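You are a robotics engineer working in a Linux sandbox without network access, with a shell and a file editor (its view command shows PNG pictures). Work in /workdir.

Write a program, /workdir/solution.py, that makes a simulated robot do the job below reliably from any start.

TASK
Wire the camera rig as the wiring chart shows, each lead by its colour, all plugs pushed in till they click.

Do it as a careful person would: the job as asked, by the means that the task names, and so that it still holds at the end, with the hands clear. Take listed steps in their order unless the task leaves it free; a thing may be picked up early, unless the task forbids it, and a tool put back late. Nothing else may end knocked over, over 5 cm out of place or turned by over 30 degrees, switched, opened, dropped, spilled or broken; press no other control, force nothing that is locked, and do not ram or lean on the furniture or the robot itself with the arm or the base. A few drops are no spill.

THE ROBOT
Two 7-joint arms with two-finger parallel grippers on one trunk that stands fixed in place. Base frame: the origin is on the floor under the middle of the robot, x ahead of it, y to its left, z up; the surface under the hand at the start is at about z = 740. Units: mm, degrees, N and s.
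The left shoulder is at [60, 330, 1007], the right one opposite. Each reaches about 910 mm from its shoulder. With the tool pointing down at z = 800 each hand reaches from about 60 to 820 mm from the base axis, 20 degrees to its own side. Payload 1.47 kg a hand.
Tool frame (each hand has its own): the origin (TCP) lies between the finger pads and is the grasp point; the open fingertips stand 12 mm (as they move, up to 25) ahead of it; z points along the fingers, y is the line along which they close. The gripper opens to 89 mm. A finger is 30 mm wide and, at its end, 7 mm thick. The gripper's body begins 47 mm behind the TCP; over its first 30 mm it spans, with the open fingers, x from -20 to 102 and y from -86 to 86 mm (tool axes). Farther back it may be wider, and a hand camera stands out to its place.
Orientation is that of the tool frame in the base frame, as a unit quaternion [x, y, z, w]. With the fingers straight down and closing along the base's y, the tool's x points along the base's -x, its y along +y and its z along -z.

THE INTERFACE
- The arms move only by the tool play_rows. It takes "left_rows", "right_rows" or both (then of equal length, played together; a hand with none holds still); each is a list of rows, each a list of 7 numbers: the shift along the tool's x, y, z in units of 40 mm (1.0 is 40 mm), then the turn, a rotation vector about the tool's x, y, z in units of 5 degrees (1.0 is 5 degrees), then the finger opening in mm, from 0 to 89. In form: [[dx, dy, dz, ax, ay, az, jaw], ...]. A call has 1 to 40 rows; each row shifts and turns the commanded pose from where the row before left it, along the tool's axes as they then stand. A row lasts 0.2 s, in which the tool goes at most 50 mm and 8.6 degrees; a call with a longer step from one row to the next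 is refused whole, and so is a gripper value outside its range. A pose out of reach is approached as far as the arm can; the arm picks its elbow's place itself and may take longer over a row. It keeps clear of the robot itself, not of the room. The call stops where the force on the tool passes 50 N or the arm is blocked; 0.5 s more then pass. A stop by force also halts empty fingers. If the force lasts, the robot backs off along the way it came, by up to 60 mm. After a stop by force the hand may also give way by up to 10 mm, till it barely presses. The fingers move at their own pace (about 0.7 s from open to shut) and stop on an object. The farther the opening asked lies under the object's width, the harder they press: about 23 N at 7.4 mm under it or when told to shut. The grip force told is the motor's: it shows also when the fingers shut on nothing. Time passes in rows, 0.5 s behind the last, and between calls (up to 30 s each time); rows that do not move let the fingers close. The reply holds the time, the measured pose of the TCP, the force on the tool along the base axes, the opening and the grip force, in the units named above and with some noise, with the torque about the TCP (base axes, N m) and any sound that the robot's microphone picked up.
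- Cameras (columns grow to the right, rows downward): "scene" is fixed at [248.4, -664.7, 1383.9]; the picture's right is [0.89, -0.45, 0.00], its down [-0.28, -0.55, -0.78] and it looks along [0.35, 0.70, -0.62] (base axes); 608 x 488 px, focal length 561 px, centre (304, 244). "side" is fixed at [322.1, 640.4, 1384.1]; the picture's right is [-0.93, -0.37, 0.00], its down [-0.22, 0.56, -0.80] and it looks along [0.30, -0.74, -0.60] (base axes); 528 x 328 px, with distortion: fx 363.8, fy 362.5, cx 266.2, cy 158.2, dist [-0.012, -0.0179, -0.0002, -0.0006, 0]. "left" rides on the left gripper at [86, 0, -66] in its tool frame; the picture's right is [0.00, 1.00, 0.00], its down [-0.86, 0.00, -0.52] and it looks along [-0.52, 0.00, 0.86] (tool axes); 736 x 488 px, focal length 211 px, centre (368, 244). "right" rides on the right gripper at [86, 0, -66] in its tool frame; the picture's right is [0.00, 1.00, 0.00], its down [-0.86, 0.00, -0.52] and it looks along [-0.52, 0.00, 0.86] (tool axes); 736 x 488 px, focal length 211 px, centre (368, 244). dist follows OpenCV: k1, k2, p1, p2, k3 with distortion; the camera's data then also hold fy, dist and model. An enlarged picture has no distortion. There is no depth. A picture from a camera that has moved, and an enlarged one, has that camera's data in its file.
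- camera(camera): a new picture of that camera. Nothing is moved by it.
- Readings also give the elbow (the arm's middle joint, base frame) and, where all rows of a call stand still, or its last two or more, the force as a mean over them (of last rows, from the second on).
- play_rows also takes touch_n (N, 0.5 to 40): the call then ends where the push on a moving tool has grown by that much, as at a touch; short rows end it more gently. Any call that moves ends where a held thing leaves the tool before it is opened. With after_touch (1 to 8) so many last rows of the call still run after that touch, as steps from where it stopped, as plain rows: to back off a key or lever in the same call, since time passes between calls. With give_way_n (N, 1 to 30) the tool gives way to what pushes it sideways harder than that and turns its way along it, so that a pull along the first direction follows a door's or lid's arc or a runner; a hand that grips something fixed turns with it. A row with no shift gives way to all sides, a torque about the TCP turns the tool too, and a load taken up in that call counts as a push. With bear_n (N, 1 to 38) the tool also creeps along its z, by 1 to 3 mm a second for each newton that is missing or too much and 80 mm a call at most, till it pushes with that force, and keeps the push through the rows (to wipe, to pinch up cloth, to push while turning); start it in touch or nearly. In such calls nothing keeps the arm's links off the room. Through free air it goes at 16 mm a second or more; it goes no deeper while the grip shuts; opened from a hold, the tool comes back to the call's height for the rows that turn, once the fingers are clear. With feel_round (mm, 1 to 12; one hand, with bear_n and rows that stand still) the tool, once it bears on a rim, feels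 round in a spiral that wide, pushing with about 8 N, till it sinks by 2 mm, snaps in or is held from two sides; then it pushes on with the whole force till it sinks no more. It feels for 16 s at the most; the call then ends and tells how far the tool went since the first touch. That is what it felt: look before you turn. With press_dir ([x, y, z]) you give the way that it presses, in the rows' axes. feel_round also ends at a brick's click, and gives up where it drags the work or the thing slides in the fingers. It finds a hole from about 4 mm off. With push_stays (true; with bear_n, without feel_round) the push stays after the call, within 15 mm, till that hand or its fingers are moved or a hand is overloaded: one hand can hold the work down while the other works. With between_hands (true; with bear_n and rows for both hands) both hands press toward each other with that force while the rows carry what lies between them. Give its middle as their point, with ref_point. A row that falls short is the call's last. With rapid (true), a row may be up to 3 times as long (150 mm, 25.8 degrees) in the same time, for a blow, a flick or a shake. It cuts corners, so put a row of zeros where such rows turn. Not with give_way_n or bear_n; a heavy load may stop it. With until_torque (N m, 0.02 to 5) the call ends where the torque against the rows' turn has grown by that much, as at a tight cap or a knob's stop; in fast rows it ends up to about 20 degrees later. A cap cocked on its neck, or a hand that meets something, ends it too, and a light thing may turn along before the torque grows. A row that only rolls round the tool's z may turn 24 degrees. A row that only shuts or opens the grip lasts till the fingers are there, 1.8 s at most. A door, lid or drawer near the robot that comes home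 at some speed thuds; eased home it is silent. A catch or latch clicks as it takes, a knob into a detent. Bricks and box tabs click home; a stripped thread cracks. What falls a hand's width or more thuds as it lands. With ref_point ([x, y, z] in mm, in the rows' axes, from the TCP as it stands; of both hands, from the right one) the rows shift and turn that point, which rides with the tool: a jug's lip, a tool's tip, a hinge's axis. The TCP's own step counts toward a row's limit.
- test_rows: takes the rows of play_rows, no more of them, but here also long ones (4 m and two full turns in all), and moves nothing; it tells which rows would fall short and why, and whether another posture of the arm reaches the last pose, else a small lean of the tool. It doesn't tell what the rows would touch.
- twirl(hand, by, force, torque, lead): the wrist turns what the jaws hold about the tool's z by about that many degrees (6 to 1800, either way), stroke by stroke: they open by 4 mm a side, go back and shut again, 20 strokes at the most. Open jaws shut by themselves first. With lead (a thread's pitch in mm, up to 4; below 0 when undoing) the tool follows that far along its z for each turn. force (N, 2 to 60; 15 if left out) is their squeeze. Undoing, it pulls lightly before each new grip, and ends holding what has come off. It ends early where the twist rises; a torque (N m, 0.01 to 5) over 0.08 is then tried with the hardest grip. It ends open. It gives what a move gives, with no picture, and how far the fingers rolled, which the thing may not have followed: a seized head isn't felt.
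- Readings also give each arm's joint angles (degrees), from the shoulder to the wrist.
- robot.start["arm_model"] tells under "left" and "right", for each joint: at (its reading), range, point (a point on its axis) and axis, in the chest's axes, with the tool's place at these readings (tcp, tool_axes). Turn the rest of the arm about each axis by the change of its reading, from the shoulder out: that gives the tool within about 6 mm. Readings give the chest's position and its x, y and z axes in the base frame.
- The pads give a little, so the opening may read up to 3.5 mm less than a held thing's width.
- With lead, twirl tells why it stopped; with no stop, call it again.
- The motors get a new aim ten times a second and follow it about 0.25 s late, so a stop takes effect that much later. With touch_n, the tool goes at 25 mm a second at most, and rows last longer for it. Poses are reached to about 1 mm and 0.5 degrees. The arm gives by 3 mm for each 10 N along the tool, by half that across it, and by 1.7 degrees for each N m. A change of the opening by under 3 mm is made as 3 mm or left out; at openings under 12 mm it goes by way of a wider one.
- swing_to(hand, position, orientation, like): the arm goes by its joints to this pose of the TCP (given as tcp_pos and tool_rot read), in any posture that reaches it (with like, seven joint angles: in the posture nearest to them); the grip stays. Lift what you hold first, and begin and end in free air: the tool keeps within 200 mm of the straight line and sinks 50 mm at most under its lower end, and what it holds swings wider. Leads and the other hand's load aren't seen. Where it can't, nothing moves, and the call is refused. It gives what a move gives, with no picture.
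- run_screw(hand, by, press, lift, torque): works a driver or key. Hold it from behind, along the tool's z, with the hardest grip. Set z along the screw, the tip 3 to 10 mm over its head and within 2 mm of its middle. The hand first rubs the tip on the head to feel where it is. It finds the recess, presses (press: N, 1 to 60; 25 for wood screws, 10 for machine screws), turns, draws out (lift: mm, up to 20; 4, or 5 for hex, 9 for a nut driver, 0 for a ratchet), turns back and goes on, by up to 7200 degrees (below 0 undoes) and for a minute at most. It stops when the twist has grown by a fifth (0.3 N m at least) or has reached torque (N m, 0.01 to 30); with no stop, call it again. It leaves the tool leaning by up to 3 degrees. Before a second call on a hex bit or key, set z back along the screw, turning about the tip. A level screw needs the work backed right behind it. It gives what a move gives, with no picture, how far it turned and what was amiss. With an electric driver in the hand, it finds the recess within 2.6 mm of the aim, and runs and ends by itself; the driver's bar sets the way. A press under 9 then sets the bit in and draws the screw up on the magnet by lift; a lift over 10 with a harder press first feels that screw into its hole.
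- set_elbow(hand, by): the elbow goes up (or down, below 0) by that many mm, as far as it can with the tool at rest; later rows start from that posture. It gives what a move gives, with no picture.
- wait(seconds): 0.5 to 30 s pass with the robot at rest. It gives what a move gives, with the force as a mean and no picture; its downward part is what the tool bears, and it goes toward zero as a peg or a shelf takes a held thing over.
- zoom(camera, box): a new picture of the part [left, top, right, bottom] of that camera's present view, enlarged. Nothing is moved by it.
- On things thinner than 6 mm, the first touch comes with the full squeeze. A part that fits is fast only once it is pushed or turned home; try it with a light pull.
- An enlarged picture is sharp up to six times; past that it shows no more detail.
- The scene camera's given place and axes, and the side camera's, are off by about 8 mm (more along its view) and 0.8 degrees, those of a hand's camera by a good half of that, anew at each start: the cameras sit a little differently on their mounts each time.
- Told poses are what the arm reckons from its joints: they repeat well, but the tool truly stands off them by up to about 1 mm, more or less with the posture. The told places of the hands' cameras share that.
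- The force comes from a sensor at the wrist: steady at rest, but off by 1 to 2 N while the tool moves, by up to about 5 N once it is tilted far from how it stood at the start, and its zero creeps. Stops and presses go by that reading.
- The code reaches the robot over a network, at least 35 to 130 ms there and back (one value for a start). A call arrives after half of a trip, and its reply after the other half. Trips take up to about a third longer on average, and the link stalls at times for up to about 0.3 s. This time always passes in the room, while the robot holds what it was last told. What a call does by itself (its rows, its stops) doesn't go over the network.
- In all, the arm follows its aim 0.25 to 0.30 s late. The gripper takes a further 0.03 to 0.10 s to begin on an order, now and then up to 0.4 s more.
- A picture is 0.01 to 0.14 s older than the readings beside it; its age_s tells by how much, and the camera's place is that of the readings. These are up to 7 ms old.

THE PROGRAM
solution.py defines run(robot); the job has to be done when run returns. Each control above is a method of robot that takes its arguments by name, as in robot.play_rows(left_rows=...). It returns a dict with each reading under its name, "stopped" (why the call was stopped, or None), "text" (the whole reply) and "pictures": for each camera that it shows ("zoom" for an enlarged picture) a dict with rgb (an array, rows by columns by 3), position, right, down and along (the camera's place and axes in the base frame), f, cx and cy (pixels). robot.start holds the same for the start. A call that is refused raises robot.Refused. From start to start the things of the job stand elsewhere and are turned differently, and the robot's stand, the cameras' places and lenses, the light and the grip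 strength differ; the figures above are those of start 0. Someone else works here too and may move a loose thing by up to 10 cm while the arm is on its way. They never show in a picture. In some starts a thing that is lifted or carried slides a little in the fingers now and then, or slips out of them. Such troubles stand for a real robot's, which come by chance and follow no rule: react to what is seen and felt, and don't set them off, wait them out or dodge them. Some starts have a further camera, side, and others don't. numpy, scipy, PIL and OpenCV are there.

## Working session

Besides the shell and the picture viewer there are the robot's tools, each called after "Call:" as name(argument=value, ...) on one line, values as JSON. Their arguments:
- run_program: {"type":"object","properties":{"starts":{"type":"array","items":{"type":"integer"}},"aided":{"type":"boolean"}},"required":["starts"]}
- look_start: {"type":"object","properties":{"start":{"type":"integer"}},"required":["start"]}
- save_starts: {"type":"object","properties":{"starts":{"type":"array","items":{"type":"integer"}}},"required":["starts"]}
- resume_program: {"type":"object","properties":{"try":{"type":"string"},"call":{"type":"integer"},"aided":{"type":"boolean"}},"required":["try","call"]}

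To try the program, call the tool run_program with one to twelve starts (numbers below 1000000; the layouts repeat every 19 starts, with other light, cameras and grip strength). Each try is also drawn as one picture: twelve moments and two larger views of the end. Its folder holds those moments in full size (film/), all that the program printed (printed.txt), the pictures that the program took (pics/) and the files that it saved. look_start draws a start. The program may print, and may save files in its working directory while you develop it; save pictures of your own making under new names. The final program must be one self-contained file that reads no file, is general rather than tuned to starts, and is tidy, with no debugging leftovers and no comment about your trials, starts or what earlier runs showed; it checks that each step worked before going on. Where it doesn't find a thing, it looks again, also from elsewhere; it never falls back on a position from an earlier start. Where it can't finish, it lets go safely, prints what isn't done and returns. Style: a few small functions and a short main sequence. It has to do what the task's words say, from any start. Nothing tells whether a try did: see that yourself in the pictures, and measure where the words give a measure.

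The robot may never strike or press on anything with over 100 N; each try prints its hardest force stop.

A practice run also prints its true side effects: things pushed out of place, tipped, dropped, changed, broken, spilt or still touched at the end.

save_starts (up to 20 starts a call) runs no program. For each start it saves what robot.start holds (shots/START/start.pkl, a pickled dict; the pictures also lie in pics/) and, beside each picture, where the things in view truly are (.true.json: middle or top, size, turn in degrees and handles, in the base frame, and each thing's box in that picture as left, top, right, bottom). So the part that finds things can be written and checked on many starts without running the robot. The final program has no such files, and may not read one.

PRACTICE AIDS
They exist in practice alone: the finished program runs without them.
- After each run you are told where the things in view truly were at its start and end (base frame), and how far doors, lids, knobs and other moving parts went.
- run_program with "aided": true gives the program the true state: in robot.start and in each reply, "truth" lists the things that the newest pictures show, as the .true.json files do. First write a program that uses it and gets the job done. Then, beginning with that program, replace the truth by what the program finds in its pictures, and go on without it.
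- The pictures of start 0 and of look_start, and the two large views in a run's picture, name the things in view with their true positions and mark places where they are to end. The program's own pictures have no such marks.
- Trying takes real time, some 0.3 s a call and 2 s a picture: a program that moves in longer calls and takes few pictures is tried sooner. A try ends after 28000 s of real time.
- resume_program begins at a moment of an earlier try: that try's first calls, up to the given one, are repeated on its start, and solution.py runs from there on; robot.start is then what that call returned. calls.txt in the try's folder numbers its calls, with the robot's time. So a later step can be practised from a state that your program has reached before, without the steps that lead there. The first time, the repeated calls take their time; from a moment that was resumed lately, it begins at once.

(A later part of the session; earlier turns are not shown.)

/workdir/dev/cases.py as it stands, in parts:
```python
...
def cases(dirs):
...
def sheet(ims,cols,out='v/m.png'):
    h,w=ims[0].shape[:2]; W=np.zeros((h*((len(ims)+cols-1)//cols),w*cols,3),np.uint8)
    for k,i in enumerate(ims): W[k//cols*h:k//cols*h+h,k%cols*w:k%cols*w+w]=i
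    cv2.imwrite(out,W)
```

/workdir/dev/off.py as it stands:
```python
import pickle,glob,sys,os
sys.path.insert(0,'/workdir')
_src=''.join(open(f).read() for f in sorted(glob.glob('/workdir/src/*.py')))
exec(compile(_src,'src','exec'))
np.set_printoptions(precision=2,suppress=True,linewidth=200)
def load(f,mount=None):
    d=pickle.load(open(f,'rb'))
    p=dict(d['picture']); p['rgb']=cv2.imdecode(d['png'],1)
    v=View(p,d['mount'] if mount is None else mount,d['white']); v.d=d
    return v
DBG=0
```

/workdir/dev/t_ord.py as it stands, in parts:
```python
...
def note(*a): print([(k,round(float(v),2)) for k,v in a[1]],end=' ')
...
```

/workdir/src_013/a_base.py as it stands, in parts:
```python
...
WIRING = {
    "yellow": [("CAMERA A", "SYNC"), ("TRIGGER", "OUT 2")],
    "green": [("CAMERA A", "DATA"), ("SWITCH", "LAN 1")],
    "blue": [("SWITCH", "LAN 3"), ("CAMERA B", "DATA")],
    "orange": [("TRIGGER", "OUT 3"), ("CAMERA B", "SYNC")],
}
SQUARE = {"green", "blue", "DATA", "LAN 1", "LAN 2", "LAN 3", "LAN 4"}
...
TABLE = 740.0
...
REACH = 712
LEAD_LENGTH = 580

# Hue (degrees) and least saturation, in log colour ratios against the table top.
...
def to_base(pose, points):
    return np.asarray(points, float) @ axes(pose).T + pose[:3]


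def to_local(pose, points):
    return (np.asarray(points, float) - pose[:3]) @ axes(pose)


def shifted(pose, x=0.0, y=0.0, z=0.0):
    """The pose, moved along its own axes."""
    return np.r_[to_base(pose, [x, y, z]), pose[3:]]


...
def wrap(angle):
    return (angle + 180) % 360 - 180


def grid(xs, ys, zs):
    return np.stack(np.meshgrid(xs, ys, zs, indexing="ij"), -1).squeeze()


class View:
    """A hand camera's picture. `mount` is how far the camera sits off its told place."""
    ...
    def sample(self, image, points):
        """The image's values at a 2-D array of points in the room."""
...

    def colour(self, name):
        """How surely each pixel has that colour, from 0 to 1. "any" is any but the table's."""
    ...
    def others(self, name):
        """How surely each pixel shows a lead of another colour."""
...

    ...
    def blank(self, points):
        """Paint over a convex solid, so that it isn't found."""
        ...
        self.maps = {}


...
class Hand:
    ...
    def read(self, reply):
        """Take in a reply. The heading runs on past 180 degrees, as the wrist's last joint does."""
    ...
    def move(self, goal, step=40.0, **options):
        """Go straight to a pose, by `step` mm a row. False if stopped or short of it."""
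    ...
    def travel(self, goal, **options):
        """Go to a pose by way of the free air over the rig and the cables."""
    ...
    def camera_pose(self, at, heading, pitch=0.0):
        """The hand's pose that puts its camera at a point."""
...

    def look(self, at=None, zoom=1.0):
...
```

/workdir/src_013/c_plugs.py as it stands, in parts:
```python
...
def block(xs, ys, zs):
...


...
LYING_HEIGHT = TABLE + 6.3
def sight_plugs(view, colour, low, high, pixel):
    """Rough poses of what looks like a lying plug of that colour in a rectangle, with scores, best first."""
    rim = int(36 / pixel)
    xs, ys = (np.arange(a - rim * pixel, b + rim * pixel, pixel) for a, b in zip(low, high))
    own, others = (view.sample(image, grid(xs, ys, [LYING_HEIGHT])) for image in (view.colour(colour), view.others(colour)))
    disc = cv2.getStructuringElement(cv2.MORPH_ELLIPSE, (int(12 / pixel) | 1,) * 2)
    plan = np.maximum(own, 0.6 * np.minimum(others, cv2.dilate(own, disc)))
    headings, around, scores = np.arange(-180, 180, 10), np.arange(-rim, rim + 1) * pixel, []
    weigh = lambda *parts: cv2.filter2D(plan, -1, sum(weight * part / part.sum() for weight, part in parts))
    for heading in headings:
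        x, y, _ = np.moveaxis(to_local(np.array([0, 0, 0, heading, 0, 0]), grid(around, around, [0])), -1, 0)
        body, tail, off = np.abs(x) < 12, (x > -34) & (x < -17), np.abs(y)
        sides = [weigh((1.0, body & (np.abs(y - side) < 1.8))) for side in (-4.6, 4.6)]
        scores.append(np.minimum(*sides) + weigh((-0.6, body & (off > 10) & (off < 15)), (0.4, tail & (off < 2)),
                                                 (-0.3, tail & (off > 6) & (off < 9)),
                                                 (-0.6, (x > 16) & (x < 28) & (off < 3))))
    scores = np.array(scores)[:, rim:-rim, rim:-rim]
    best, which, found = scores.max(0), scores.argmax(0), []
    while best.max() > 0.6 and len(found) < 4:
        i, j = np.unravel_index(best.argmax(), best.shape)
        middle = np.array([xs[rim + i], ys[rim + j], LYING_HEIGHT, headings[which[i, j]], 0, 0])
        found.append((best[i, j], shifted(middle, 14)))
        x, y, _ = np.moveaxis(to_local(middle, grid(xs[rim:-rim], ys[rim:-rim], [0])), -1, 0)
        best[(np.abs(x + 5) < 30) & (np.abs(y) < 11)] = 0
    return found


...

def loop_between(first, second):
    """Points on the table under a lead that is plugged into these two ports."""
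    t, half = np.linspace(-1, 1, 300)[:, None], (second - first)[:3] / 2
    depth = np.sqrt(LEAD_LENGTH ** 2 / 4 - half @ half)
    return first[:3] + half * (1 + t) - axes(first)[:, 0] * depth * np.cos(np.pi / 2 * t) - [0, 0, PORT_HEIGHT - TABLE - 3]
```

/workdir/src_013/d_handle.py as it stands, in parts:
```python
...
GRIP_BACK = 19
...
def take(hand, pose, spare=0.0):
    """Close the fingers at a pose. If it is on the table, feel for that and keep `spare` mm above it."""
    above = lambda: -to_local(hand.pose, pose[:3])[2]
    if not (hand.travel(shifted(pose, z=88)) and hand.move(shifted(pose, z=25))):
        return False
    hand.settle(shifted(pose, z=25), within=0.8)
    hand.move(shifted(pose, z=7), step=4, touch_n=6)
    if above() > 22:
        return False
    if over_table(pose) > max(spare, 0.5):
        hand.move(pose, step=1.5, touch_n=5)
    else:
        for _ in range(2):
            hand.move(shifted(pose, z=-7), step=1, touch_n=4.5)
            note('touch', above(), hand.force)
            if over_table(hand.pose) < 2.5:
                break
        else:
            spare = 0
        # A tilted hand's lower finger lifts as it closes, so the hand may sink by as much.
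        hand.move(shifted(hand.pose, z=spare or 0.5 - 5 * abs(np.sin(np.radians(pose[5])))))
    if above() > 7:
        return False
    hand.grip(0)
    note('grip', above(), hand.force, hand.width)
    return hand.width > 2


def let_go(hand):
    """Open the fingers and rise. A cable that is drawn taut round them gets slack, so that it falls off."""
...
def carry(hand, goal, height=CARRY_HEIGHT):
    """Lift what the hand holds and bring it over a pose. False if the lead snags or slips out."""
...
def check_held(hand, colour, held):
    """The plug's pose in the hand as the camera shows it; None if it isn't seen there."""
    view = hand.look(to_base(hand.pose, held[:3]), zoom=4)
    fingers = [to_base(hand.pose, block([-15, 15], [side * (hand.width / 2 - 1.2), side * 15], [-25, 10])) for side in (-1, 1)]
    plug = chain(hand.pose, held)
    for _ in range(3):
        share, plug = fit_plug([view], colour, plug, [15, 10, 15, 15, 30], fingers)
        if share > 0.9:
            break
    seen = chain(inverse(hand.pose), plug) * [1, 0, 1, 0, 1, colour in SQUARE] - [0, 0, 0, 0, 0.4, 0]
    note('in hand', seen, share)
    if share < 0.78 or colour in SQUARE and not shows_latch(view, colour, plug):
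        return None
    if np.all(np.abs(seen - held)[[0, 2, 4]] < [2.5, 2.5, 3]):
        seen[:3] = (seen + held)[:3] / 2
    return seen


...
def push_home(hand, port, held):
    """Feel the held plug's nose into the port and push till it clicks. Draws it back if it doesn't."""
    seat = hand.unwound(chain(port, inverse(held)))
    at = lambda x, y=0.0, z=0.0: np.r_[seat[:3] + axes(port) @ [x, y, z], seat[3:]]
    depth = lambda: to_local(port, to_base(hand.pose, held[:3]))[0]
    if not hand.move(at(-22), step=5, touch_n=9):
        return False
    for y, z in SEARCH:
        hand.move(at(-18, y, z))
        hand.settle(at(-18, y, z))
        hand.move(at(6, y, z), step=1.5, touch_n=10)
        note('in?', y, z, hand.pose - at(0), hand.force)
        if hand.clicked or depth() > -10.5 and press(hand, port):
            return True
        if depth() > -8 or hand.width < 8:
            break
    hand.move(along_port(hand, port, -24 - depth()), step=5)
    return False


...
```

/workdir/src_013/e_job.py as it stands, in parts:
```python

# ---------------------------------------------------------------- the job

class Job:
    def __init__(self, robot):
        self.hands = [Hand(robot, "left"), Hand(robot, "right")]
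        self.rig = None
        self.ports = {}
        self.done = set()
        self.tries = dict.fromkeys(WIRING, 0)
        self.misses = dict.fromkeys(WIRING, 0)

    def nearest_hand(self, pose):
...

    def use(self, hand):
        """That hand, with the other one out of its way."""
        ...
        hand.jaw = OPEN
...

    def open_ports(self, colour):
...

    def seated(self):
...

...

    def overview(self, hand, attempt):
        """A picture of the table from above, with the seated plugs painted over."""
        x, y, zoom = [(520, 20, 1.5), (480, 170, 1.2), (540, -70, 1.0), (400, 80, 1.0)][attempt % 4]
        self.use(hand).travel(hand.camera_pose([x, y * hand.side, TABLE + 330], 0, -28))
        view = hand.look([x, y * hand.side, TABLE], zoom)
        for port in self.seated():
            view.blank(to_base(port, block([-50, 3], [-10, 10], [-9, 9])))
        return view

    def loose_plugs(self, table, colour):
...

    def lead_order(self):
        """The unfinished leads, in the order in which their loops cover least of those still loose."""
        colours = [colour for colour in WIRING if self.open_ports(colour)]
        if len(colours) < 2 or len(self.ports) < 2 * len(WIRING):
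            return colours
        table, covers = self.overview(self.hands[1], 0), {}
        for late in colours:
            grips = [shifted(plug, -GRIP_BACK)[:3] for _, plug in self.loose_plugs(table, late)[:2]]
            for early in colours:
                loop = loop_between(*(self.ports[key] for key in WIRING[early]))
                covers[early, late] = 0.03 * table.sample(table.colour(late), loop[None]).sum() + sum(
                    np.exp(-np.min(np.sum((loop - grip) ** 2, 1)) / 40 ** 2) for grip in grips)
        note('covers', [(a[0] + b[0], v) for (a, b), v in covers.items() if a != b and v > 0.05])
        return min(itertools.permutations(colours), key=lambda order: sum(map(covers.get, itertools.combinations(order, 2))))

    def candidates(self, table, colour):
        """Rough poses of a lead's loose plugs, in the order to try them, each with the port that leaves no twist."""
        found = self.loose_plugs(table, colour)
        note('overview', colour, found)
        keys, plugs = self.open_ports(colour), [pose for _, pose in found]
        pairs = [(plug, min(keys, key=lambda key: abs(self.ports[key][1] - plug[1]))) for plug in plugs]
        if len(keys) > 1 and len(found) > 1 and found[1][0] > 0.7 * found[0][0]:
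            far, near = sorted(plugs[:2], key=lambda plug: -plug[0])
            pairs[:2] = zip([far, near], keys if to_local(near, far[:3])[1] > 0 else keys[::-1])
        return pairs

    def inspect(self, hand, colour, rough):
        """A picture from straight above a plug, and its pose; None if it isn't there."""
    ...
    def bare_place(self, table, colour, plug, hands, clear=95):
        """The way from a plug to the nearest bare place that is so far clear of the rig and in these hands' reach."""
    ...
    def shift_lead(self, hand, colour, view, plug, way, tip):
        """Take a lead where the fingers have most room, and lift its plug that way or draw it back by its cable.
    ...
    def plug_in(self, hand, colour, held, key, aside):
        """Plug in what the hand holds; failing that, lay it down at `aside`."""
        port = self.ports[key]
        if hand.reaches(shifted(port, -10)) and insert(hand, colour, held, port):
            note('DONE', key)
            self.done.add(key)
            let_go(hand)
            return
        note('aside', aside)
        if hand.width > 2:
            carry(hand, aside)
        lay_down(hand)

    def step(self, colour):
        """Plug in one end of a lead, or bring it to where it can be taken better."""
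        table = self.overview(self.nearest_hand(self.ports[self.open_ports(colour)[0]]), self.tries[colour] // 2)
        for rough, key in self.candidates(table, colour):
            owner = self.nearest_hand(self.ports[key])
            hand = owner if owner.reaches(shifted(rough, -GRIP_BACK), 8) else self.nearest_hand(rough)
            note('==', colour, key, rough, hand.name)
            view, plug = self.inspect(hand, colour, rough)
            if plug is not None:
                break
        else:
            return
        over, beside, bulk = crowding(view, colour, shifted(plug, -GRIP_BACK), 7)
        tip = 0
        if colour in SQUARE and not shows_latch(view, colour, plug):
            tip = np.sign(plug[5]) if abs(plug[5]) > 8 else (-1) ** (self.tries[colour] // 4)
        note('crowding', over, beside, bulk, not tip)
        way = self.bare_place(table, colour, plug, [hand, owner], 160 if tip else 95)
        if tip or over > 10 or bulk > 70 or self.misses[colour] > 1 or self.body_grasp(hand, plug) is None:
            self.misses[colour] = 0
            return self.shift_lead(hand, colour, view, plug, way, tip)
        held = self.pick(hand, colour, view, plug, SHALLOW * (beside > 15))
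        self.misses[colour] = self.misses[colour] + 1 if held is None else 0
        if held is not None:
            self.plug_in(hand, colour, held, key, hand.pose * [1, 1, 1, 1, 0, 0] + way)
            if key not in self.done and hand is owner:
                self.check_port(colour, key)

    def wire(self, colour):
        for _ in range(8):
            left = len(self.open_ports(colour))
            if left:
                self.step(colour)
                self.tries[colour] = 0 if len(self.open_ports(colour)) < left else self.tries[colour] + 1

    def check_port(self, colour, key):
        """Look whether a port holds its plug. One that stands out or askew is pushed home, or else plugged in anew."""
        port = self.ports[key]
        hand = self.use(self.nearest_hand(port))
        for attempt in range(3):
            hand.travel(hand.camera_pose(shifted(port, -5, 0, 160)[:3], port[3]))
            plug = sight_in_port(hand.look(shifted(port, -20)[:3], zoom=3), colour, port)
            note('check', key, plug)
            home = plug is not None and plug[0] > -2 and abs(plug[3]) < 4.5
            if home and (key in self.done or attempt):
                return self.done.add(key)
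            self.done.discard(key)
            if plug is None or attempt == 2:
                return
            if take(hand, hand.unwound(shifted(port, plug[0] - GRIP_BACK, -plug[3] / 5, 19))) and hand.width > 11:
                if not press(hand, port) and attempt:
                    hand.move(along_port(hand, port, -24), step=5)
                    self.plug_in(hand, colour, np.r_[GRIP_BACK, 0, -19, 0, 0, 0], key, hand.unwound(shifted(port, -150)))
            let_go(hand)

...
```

View /workdir/v/m.png

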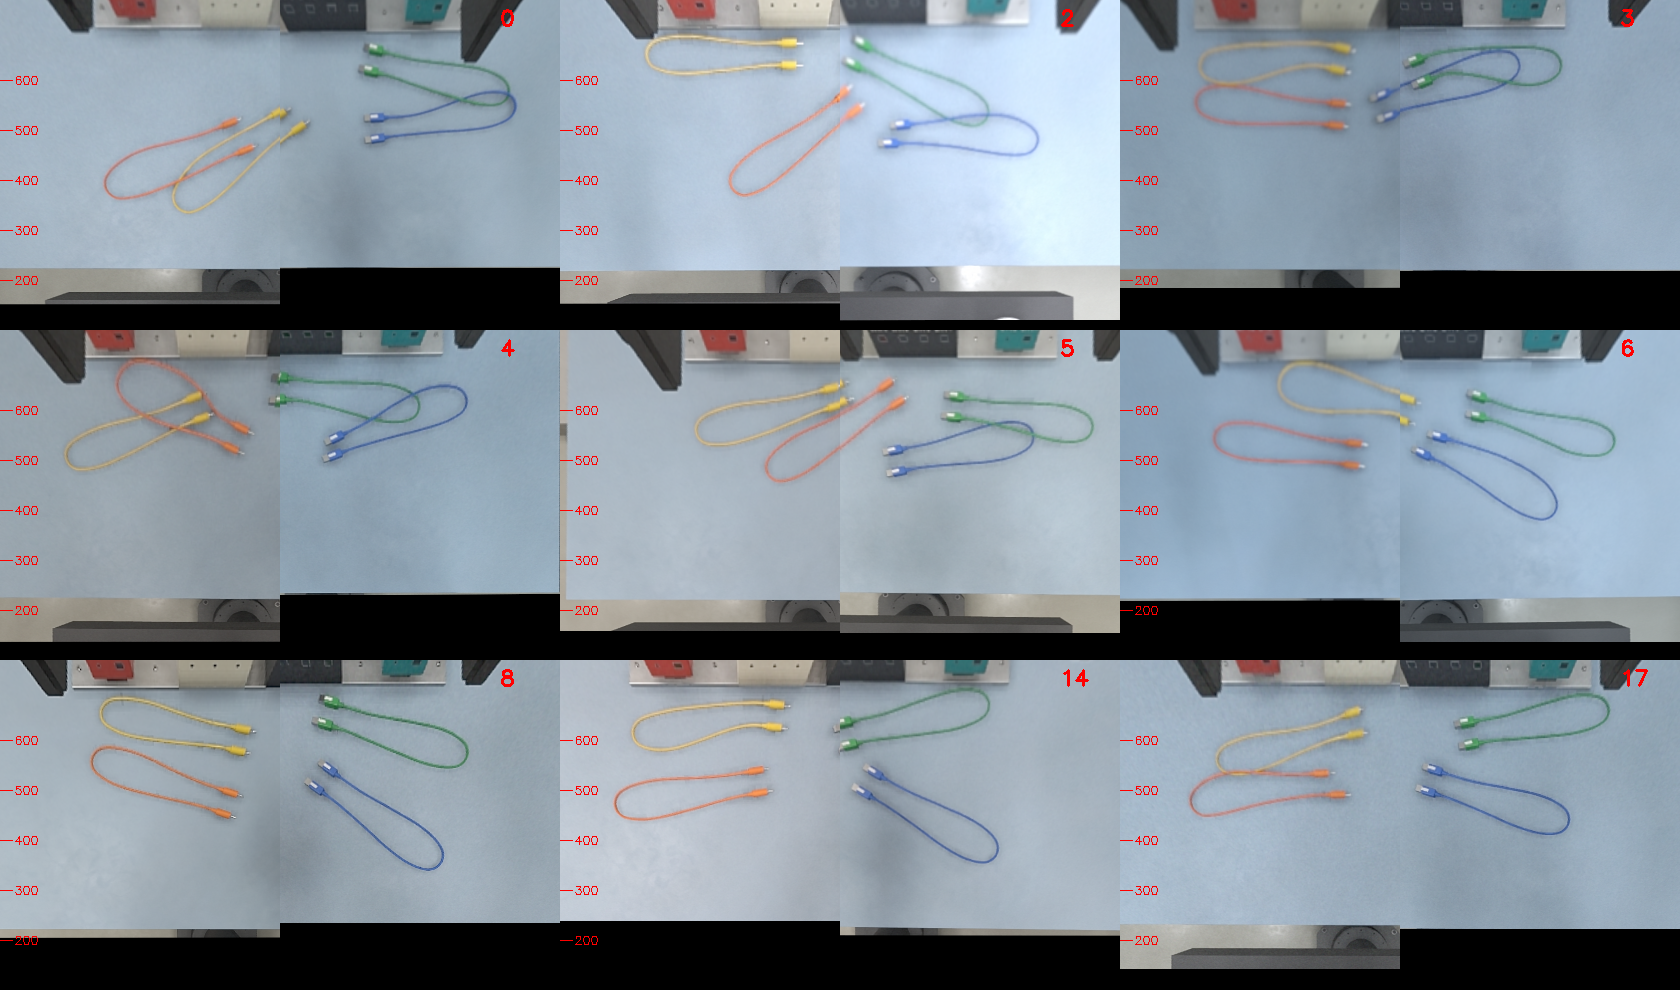

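```bash
cd /workdir; cat > dev/mk_sight.py <<'E'
# cache plan images + truth for overview views (aided runs) and start pictures
exec(open('dev/off.py').read()); exec(open('dev/cases.py').read())
import json
cv2.setNumThreads(1)
S=[]
def truth_of(T,c): return [np.r_[t['centre'],wrap(t['yaw']+90),90-t['tilt']] for t in T if t['name']==c+' plug' and t['centre'][2]<775]
for d in sorted(glob.glob('runs/010_*')+glob.glob('runs/013_*')+glob.glob('runs/012_start1[23478]')+glob.glob('runs/012_start2[45]')+glob.glob('runs/009_*')):
    for l in open(d+'/log.txt'):
        m=re.match(r'  \[v(\d+)\]',l)
        if m: f=f'{d}/v{m[1]}.pkl'
        m=re.match(r'c\d+ overview (\w+)',l)
        if m:
            v=load(f); c=m[1]; T=v.d['truth']
            if not T: continue
            for t in T:
                if 'plug' in t['name'] and t['centre'][2]>780 and t['centre'][0]>680: v.blank(to_base(np.r_[700,t['centre'][1],790,0,0,0],block([-50,3],[-10,10],[-9,9])))
            S.append((f,c,{c:v.colour(c).astype(np.float16),'o':v.others(c).astype(np.float16)},v.at,v.axes,v.f,v.centre,truth_of(T,c)))
print(len(S)); pickle.dump(S,open('/tmp/sight.pkl','wb'))
E
python dev/mk_sight.py; cat > dev/t_sight.py <<'E'
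exec(open('dev/off.py').read())
from multiprocessing import Pool
cv2.setNumThreads(1)
S=pickle.load(open('/tmp/sight.pkl','rb'))
def one(k):
    f,c,m,at,ax,fo,ce,T=S[k]
    if not T: return None
    v=View.__new__(View); v.at,v.axes,v.f,v.centre=at,ax,fo,ce
    v.colour=lambda n:m[c].astype(np.float32); v.others=lambda n:m['o'].astype(np.float32)
    F=sight_plugs(v,c,(400,-400),(697,400),1.5)
    def good(p): return any(np.linalg.norm(shifted(p,-12)[:2]-t[:2])<14 and abs(wrap(p[3]-t[3]))<30 for t in T)
    g=[good(p) for _,p in F]
    return f,c,len(T),g,[round(float(s),2) for s,_ in F]
R=[r for r in Pool(2).map(one,range(len(S))) if r]
bad=[r for r in R if not(r[3] and r[3][0])]; bad2=[r for r in R if sum(r[3][:r[2]])<r[2]]
print(len(R),'top1 wrong',len(bad),'not all on top',len(bad2),'none found',sum(not any(r[3]) for r in R))
if len(sys.argv)>1:
    for r in bad2: print(r[0][5:],*r[1:])
E
time python dev/t_sight.py v
```

```text
625
605 top1 wrong 35 not all on top 41 none found 28
009_start10/v034.pkl blue 1 [False, True, False] [1.05, 0.99, 0.63]
009_start10/v052.pkl blue 1 [False, True] [1.06, 0.93]
009_start10/v058.pkl blue 1 [False, False, False] [0.99, 0.62, 0.61]
009_start10/v060.pkl blue 1 [False] [1.09]
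009_start11/v045.pkl blue 1 [False, True, False, False] [0.64, 0.63, 0.62, 0.6]
009_start11/v078.pkl orange 1 [False, False, False, False] [1.15, 1.01, 0.66, 0.6]
009_start11/v080.pkl orange 1 [False, False, False, False] [1.38, 0.71, 0.7, 0.64]
009_start11/v082.pkl orange 1 [False, False, False, False] [1.26, 1.07, 0.67, 0.65]
009_start11/v084.pkl orange 1 [False, False, False, False] [1.34, 0.75, 0.68, 0.63]
009_start12/v018.pkl yellow 1 [False, False] [1.29, 0.6]
009_start3/v046.pkl green 2 [True, False, False, False] [0.98, 0.84, 0.74, 0.64]
009_start7/v029.pkl green 2 [False, True, False] [1.08, 1.0, 0.65]
009_start9/v029.pkl green 2 [True, False, False, False] [1.16, 1.14, 0.66, 0.65]
009_start9/v033.pkl green 1 [False, False, False, False] [0.79, 0.73, 0.68, 0.65]
009_start9/v087.pkl yellow 2 [False, False, False, False] [1.21, 1.15, 0.74, 0.69]
009_start9/v089.pkl yellow 2 [False, False, False, False] [1.23, 1.21, 0.71, 0.7]
009_start9/v091.pkl yellow 2 [False, False, False, False] [1.1, 1.05, 0.66, 0.6]
009_start9/v095.pkl orange 1 [False, False, False, False] [0.75, 0.72, 0.62, 0.62]
010_start0/v026.pkl green 1 [False, False, False, False] [1.26, 0.7, 0.67, 0.62]
010_start3/v034.pkl yellow 1 [False, False, False] [1.31, 0.81, 0.74]
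010_start3/v037.pkl yellow 1 [False, False, False] [1.29, 0.8, 0.72]
010_start3/v093.pkl yellow 1 [False, False, False, False] [1.2, 0.8, 0.78, 0.62]
010_start3/v095.pkl yellow 1 [False, False] [1.16, 0.83]
010_start6/v028.pkl yellow 1 [False, False, False, False] [1.25, 0.88, 0.75, 0.71]
010_start6/v031.pkl yellow 1 [False, False, False, False] [1.24, 0.91, 0.84, 0.71]
010_start6/v035.pkl yellow 1 [False] [1.24]
010_start8/v087.pkl green 1 [False] [1.37]
010_start8/v093.pkl green 1 [False] [1.31]
010_start8/v096.pkl green 1 [False, False] [1.25, 0.63]
012_start12/v018.pkl yellow 1 [False] [1.19]
012_start13/v056.pkl orange 1 [False, False, False] [0.76, 0.74, 0.72]
012_start18/v035.pkl blue 2 [True, False, False, False] [1.07, 0.87, 0.73, 0.64]
012_start24/v042.pkl orange 2 [True, False, False] [1.02, 0.91, 0.74]
013_start38/v039.pkl green 2 [False, False, False, False] [1.11, 0.99, 0.89, 0.68]
013_start38/v043.pkl green 2 [False, False, False, False] [1.11, 0.99, 0.84, 0.68]
013_start38/v048.pkl green 2 [False, True, True, False] [0.95, 0.95, 0.9, 0.87]
013_start38/v052.pkl green 2 [True, False, True, True] [1.16, 0.9, 0.81, 0.8]
013_start38/v054.pkl green 2 [False, False, False, False] [1.14, 1.0, 0.92, 0.73]
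013_start38/v061.pkl green 1 [False, True, False, False] [1.14, 1.13, 0.66, 0.64]
013_start43/v020.pkl blue 2 [True, False] [1.14, 0.89]
013_start44/v031.pkl green 1 [False, True, False, False] [1.14, 1.13, 0.74, 0.74]
real	3m53.594s
user	7m31.699s
sys	0m5.106s
```

```bash
cd /workdir; cat > dev/v_sight.py <<'E'
exec(open('dev/off.py').read()); exec(open('dev/cases.py').read())
S={s[0][5:-4].replace('/v','/'):s for s in pickle.load(open('/tmp/sight.pkl','rb'))}
ims=[]
for a in sys.argv[1:]:
    f,c,m,at,ax,fo,ce,T=S[a]; v=load(f); v.maps={c:m[c].astype(np.float32)}
    F=sight_plugs(v,c,(400,-400),(697,400),1.5); mid=np.mean(T,0)[:2]
    xs,ys=np.arange(mid[0]+70,mid[0]-70,-.5),np.arange(mid[1]+110,mid[1]-110,-.5)
    im=v.sample(v.rgb,grid(xs,ys,[746])).astype(np.uint8)[:,:,::-1].copy()
    px=lambda p:(int((ys[0]-p[1])*2),int((xs[0]-p[0])*2))
    for s,p in F: cv2.arrowedLine(im,px(shifted(p,-28)),px(p),(255,0,255),1); cv2.putText(im,f'{s:.2f}',px(p),0,.4,(255,0,255),1)
    cv2.putText(im,a,(3,14),0,.5,(0,0,255),1); ims.append(im[:280,:440])
sheet(ims,4)
E
python dev/v_sight.py 013_start38/039 013_start38/054 013_start38/061 013_start44/031 012_start13/056 009_start7/029 009_start10/034 012_start18/035 013_start43/020 009_start3/046 009_start9/029 009_start9/033 012_start24/042 009_start11/045 010_start0/026 009_start10/058
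```

```text
(no output)
```

View /workdir/v/m.png

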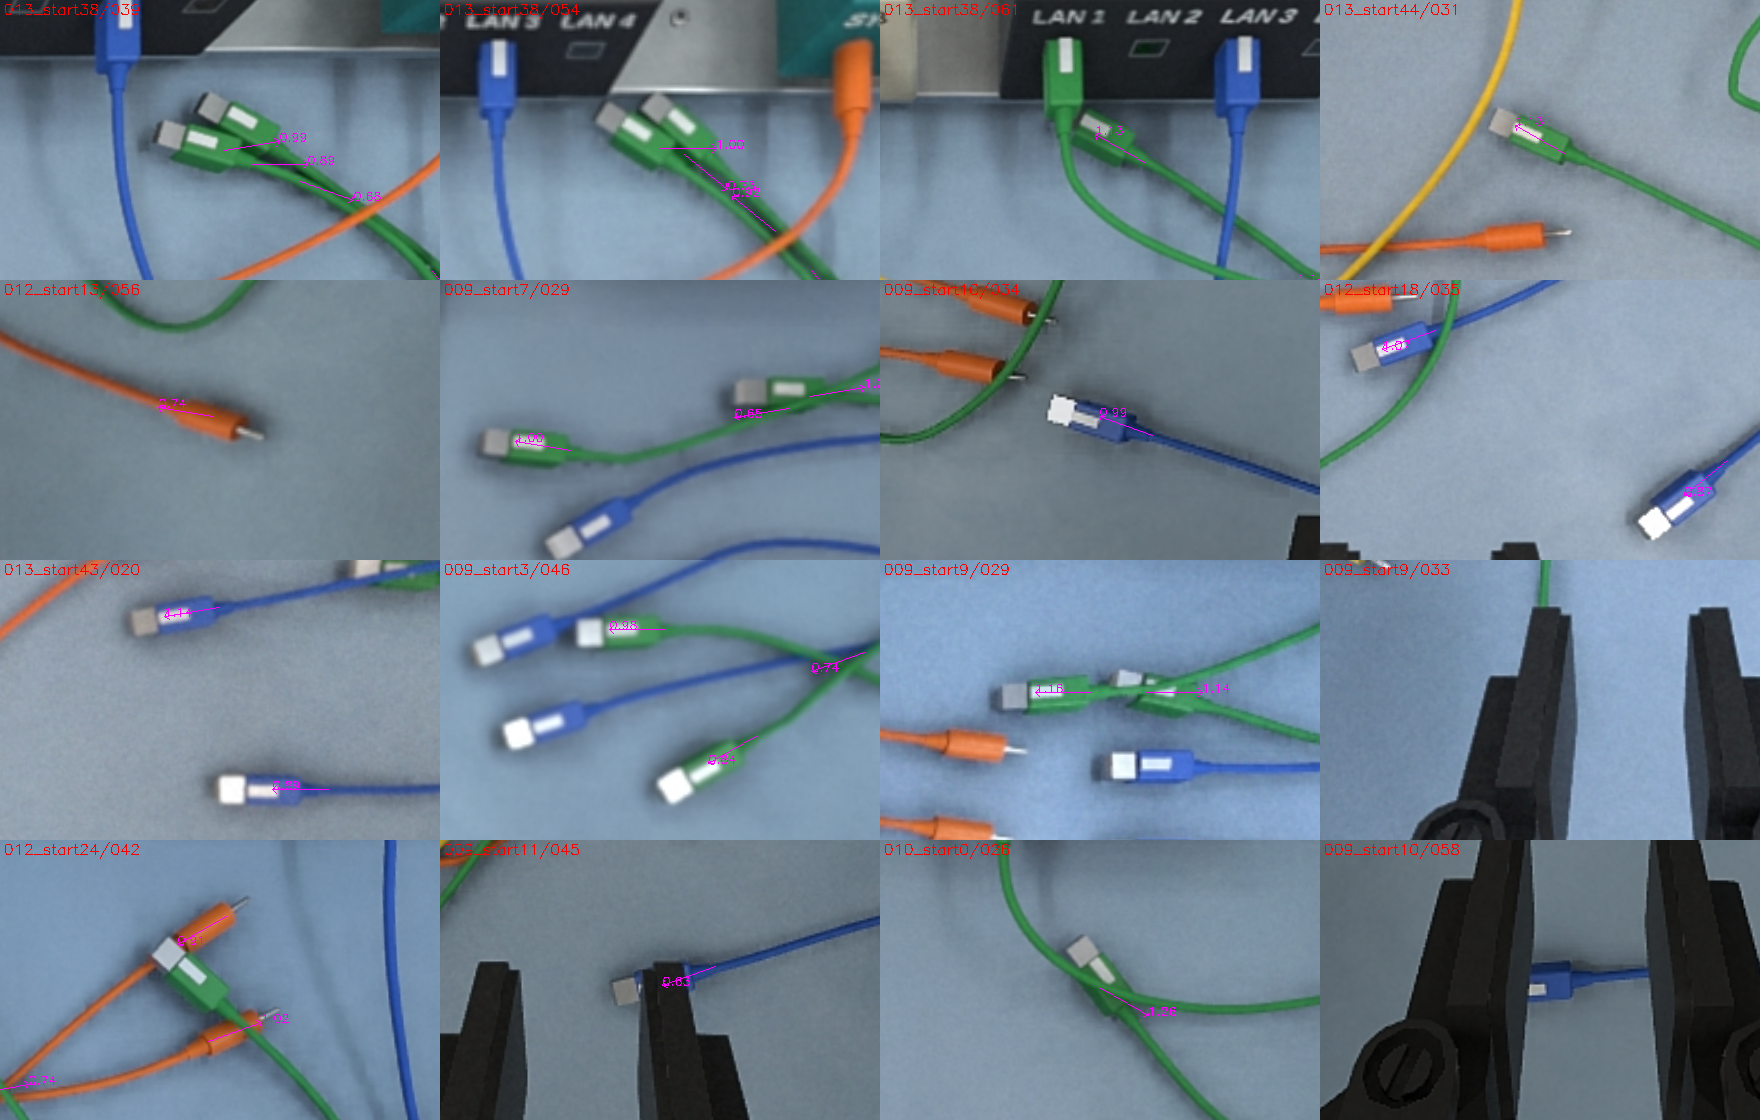

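```bash
cd /workdir; cat > dev/t_sight2.py <<'E'
exec(open('dev/off.py').read())
from multiprocessing import Pool
cv2.setNumThreads(1)
S=[s for s in pickle.load(open('/tmp/sight.pkl','rb')) if s[7]]
def terms(k):
    f,c,m,at,ax,fo,ce,T=S[k]; pixel=1.5
    v=View.__new__(View); v.at,v.axes,v.f,v.centre=at,ax,fo,ce
    low,high=np.min(T,0)[:2]-60,np.minimum(np.max(T,0)[:2]+60,[697,999])
    rim=int(36/pixel); xs,ys=(np.arange(a-rim*pixel,b+rim*pixel,pixel) for a,b in zip(low,high))
    own,others=(v.sample(m[n].astype(np.float32),grid(xs,ys,[LYING_HEIGHT])) for n in (c,'o'))
    disc=cv2.getStructuringElement(cv2.MORPH_ELLIPSE,(int(12/pixel)|1,)*2)
    plan=np.maximum(own,0.6*np.minimum(others,cv2.dilate(own,disc)))
    headings,around=np.arange(-180,180,10),np.arange(-rim,rim+1)*pixel; out=[]
    w=lambda part:cv2.filter2D(plan,-1,part/part.sum())[rim:-rim,rim:-rim]
    for h in headings:
        x,y,_=np.moveaxis(to_local(np.array([0,0,0,h,0,0]),grid(around,around,[0])),-1,0)
        body,tail,off=np.abs(x)<12,(x>-34)&(x<-17),np.abs(y)
        fl=[w(body&(s*y>10)&(s*y<15)) for s in(-1,1)]
        out.append([np.minimum(*[w(body&(np.abs(y-s)<1.8)) for s in(-4.6,4.6)]),np.minimum(*fl),np.maximum(*fl),w(tail&(off<2)),w(tail&(off>6)&(off<9)),
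            w((x>16)&(x<28)&(off<3)),w((x>16)&(x<28)&(off<7)),w((x>0)&(x<12)&(off<2.5))*(c in SQUARE)-0.5*(c in SQUARE), w((x>-13)&(x<-4)&(off<3))-0.9])
    out=np.array(out); res=[]
    for W in WS:
        sc=np.tensordot(out,np.array(W,np.float32),(1,0)); best,which,F=sc.max(0),sc.argmax(0),[]
        while best.max()>0.4 and len(F)<3:
            i,j=np.unravel_index(best.argmax(),best.shape); mid=np.array([xs[rim+i],ys[rim+j],0,headings[which[i,j]],0,0]); F.append((best[i,j],mid))
            x,y,_=np.moveaxis(to_local(mid,grid(xs[rim:-rim],ys[rim:-rim],[0])),-1,0); best[(np.abs(x+5)<30)&(np.abs(y)<11)]=0
        def good(p): return any(np.linalg.norm(p[:2]-t[:2])<20 and (abs(wrap(p[3]-t[3]))<30) for t in T)
        res.append([(round(float(s),2),good(p)) for s,p in F])
    return f,c,len(T),res
WS=[[1,-.3,-.3,.4,-.3,-.6,0,0,0],[1,-.3,-.3,.4,-.3,-.6,0,-.4,0],[1,-.3,-.3,.4,-.3,-.3,-.6,-.4,0],[1,-.6,-.15,.4,-.2,-.3,-.6,-.4,0],[1,-.6,-.15,.4,-.2,-.3,-.6,-.4,.3],[1,-.6,-.15,.3,-.1,0,-1,-.5,.3],[1,-.6,-.15,.4,-.2,0,-1,0,0]]
R=Pool(2).map(terms,range(len(S)))
# drop views that every variant gets wrong with high score (label trouble)
for sq in (1,0):
  Q=[r for r in R if (r[1] in SQUARE)==sq]
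  for i,W in enumerate(WS):
    t=[s for r in Q for s,g in r[3][i][:r[2]] if g]; fa=[max([s for s,g in r[3][i] if not g]+[0]) for r in Q if sum(g for s,g in r[3][i])>=r[2]]
    print(sq,W,len(Q),'top1',sum(not(r[3][i] and r[3][i][0][1]) for r in Q),'all',sum(sum(g for s,g in r[3][i][:r[2]])<r[2] for r in Q),'true',np.percentile(t,[0,2,10,50]),'false',np.percentile(fa,[50,90,98]))
E
time python dev/t_sight2.py
```

```text
1 [1, -0.3, -0.3, 0.4, -0.3, -0.6, 0, 0, 0] 282 top1 10 all 13 true [0.62 0.84 0.96 1.12] false [0.   0.55 0.79]
1 [1, -0.3, -0.3, 0.4, -0.3, -0.6, 0, -0.4, 0] 282 top1 9 all 11 true [0.75 0.89 1.04 1.3 ] false [0.59 0.7  0.98]
1 [1, -0.3, -0.3, 0.4, -0.3, -0.3, -0.6, -0.4, 0] 282 top1 8 all 10 true [0.75 0.88 1.02 1.29] false [0.58 0.65 0.94]
1 [1, -0.6, -0.15, 0.4, -0.2, -0.3, -0.6, -0.4, 0] 282 top1 5 all 9 true [0.8  0.95 1.11 1.31] false [0.59 0.72 1.  ]
1 [1, -0.6, -0.15, 0.4, -0.2, -0.3, -0.6, -0.4, 0.3] 282 top1 5 all 8 true [0.71 0.97 1.13 1.34] false [0.55 0.68 0.94]
1 [1, -0.6, -0.15, 0.3, -0.1, 0, -1, -0.5, 0.3] 282 top1 7 all 9 true [0.67 0.9  1.09 1.31] false [0.59 0.71 0.9 ]
1 [1, -0.6, -0.15, 0.4, -0.2, 0, -1, 0, 0] 282 top1 10 all 12 true [0.61 0.79 0.96 1.13] false [0.   0.56 0.86]
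0 [1, -0.3, -0.3, 0.4, -0.3, -0.6, 0, 0, 0] 323 top1 16 all 16 true [0.75 0.88 1.09 1.22] false [0.   0.65 0.76]
0 [1, -0.3, -0.3, 0.4, -0.3, -0.6, 0, -0.4, 0] 323 top1 16 all 16 true [0.75 0.88 1.09 1.22] false [0.   0.65 0.76]
0 [1, -0.3, -0.3, 0.4, -0.3, -0.3, -0.6, -0.4, 0] 323 top1 16 all 16 true [0.75 0.87 1.08 1.23] false [0.   0.62 0.73]
0 [1, -0.6, -0.15, 0.4, -0.2, -0.3, -0.6, -0.4, 0] 323 top1 16 all 16 true [0.76 0.89 1.08 1.23] false [0.   0.63 0.76]
0 [1, -0.6, -0.15, 0.4, -0.2, -0.3, -0.6, -0.4, 0.3] 323 top1 17 all 17 true [0.7  0.86 1.1  1.26] false [0.   0.57 0.69]
0 [1, -0.6, -0.15, 0.3, -0.1, 0, -1, -0.5, 0.3] 323 top1 17 all 17 true [0.64 0.79 1.03 1.17] false [0.   0.5  0.62]
0 [1, -0.6, -0.15, 0.4, -0.2, 0, -1, 0, 0] 323 top1 16 all 17 true [0.76 0.9  1.08 1.23] false [0.   0.62 0.75]
real	2m44.602s
user	5m23.273s
sys	0m1.391s
```

```bash
cd /workdir; python - <<'E'
def sub(f,a,b):
    s=open(f).read(); assert s.count(a)==1,(f,a,s.count(a)); open(f,'w').write(s.replace(a,b))
def cut(f,a,b,new=''):
    s=open(f).read(); i=s.index(a); j=s.index(b,i) if b else len(s); open(f,'w').write(s[:i]+new+s[j:])
A,C,D,E='src/a_base.py','src/c_plugs.py','src/d_handle.py','src/e_job.py'
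sub(A,"LEAD_LENGTH = 580\n","")
cut(C,"\n\ndef loop_between",None)
cut(C,"    weigh = lambda *parts","    scores = np.array(scores)",'''    weigh = lambda *parts: cv2.filter2D(plan, -1, sum(weight * part / part.sum() for weight, part in parts))
    latch = 0.4 * (colour in SQUARE)
    for heading in headings:
        x, y, _ = np.moveaxis(to_local(np.array([0, 0, 0, heading, 0, 0]), grid(around, around, [0])), -1, 0)
        body, tail, nose, off = np.abs(x) < 12, (x > -34) & (x < -17), (x > 16) & (x < 28), np.abs(y)
        both = lambda side, half: np.minimum(*(weigh((1.0, body & (np.abs(y - s) < half))) for s in (-side, side)))
        scores.append(both(4.6, 1.8) - 0.45 * both(12.5, 2.5) + 0.3 * latch + weigh(
            (-0.3, body & (off > 10) & (off < 15)), (0.4, tail & (off < 2)), (-0.2, tail & (off > 6) & (off < 9)),
            (-0.9, nose & (off < 5.5)), (-latch, body & (x > 0) & (off < 2.5))))
''')
sub(D,'''    if not hand.move(at(-22), step=5, touch_n=9):
        return False
''','''    if not hand.move(at(-22), step=5, touch_n=9):
        return False
    width = hand.width
''')
sub(D,"        if depth() > -8 or hand.width < 8:\n","        if depth() > -8 or abs(hand.width - width) > 0.35:\n")
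sub(D,"    for _ in range(2):\n        if not carry(hand, hand.unwound","    for _ in range(3):\n        if not carry(hand, hand.unwound")
sub(E,"# ---------------------------------------------------------------- the job\n",'''# ---------------------------------------------------------------- the job

# How far from the rig a lead waits for its turn, clear of the loops of those wired before it.
WAITING = dict(zip(WIRING, (0, 180, 300, 300)))

''')
sub(E,"        self.done = set()\n","        self.done = {}  # The depth at which each plugged port's plug was seen.\n")
cut(E,"    def overview(self","        for port in self.seated():\n            view.blank",'''    def overview(self, hand, colour):
        """A picture of the table from above, with the seated plugs painted over. It moves on while a lead makes no headway."""
        first = self.rig[0] - max(WAITING[colour] + 50, 180), 20, 1.4
        x, y, zoom = [first, (480, 170, 1.2), (540, -70, 1.0), (350, 80, 1.0)][self.tries[colour] // 2 % 4]
        self.use(hand).travel(hand.camera_pose([x, y * hand.side, TABLE + 330], 0, -28))
        view = hand.look([self.rig[0] - 180, y * hand.side, TABLE], zoom)
''')
cut(E,"    def lead_order(self","    def candidates(self")
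sub(E,"self.open_ports(colour)[0]]), self.tries[colour] // 2)","self.open_ports(colour)[0]]), colour)")
sub(E,"            self.done.add(key)\n            let_go(hand)\n            return\n        note('aside'","            self.done[key] = None\n            let_go(hand)\n            return\n        note('aside'")
sub(E,"            if key not in self.done and hand is owner:\n","            if hand is owner or key in self.done:\n")
sub(E,'''    def wire(self, colour):''','''    def lay_back(self, colour):
        """Lay a lead's plugs down where they are to wait, the hindmost first."""
        hand = self.hands[0]
        for _ in range(3):
            table = self.overview(hand, colour)
            plugs = [shifted(plug, -GRIP_BACK) for score, plug in self.loose_plugs(table, colour)[:2] if score > 0.8]
            plugs = [plug for plug in plugs if to_local(self.rig, plug[:3])[0] > 25 - WAITING[colour]]
            note('overview', colour, plugs)
            if not plugs:
                return
            rough = shifted(min(plugs, key=lambda plug: plug[0]), GRIP_BACK)
            hand = self.nearest_hand(rough)
            note('==', colour.upper(), None, rough, hand.name)
            view, plug = self.inspect(hand, colour, rough)
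            if plug is not None:
                way = self.bare_place(table, colour, plug, [hand], WAITING[colour] + 55 * (len(plugs) - 1))
                self.shift_lead(hand, colour, view, plug, way, 0)

    def wire(self, colour):''')
cut(E,"            home = plug is not None","            if plug is None or attempt == 2",'''            plugged, depth = key in self.done or attempt, self.done.pop(key, None)
            if plugged and plug is not None and plug[0] > (-2 if depth is None else depth - 1) and abs(plug[3]) < 4:
                self.done[key] = plug[0] if depth is None else depth
                return
''')
sub(E,'''        for _ in range(3):
            for colour in job.lead_order():''','''        for colour in list(WIRING)[:0:-1] if job.ports else []:
            job.lay_back(colour)
        for _ in range(3):
            for colour in WIRING:''')
E
grep -n "done" src/e_job.py; ./build.sh; python dev/t_sight.py
```

```text
14:        self.done = {}  # The depth at which each plugged port's plug was seen.
28:        return [key for key in WIRING[colour] if key in self.ports and key not in self.done]
31:        return [self.ports[key] for key in self.done]
128:        tethers += [(self.ports[key][:2], 440) for key in WIRING[colour] if key in self.done]
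162:            self.done[key] = None
195:            if hand is owner or key in self.done:
231:            plugged, depth = key in self.done or attempt, self.done.pop(key, None)
233:                self.done[key] = plug[0] if depth is None else depth
249:        return [(colour, key) for colour, keys in WIRING.items() for key in keys if key not in self.done]
271:        print(f"Not done: the {colour} lead is not in {' '.join(key)}.")
605 top1 wrong 29 not all on top 34 none found 24
```

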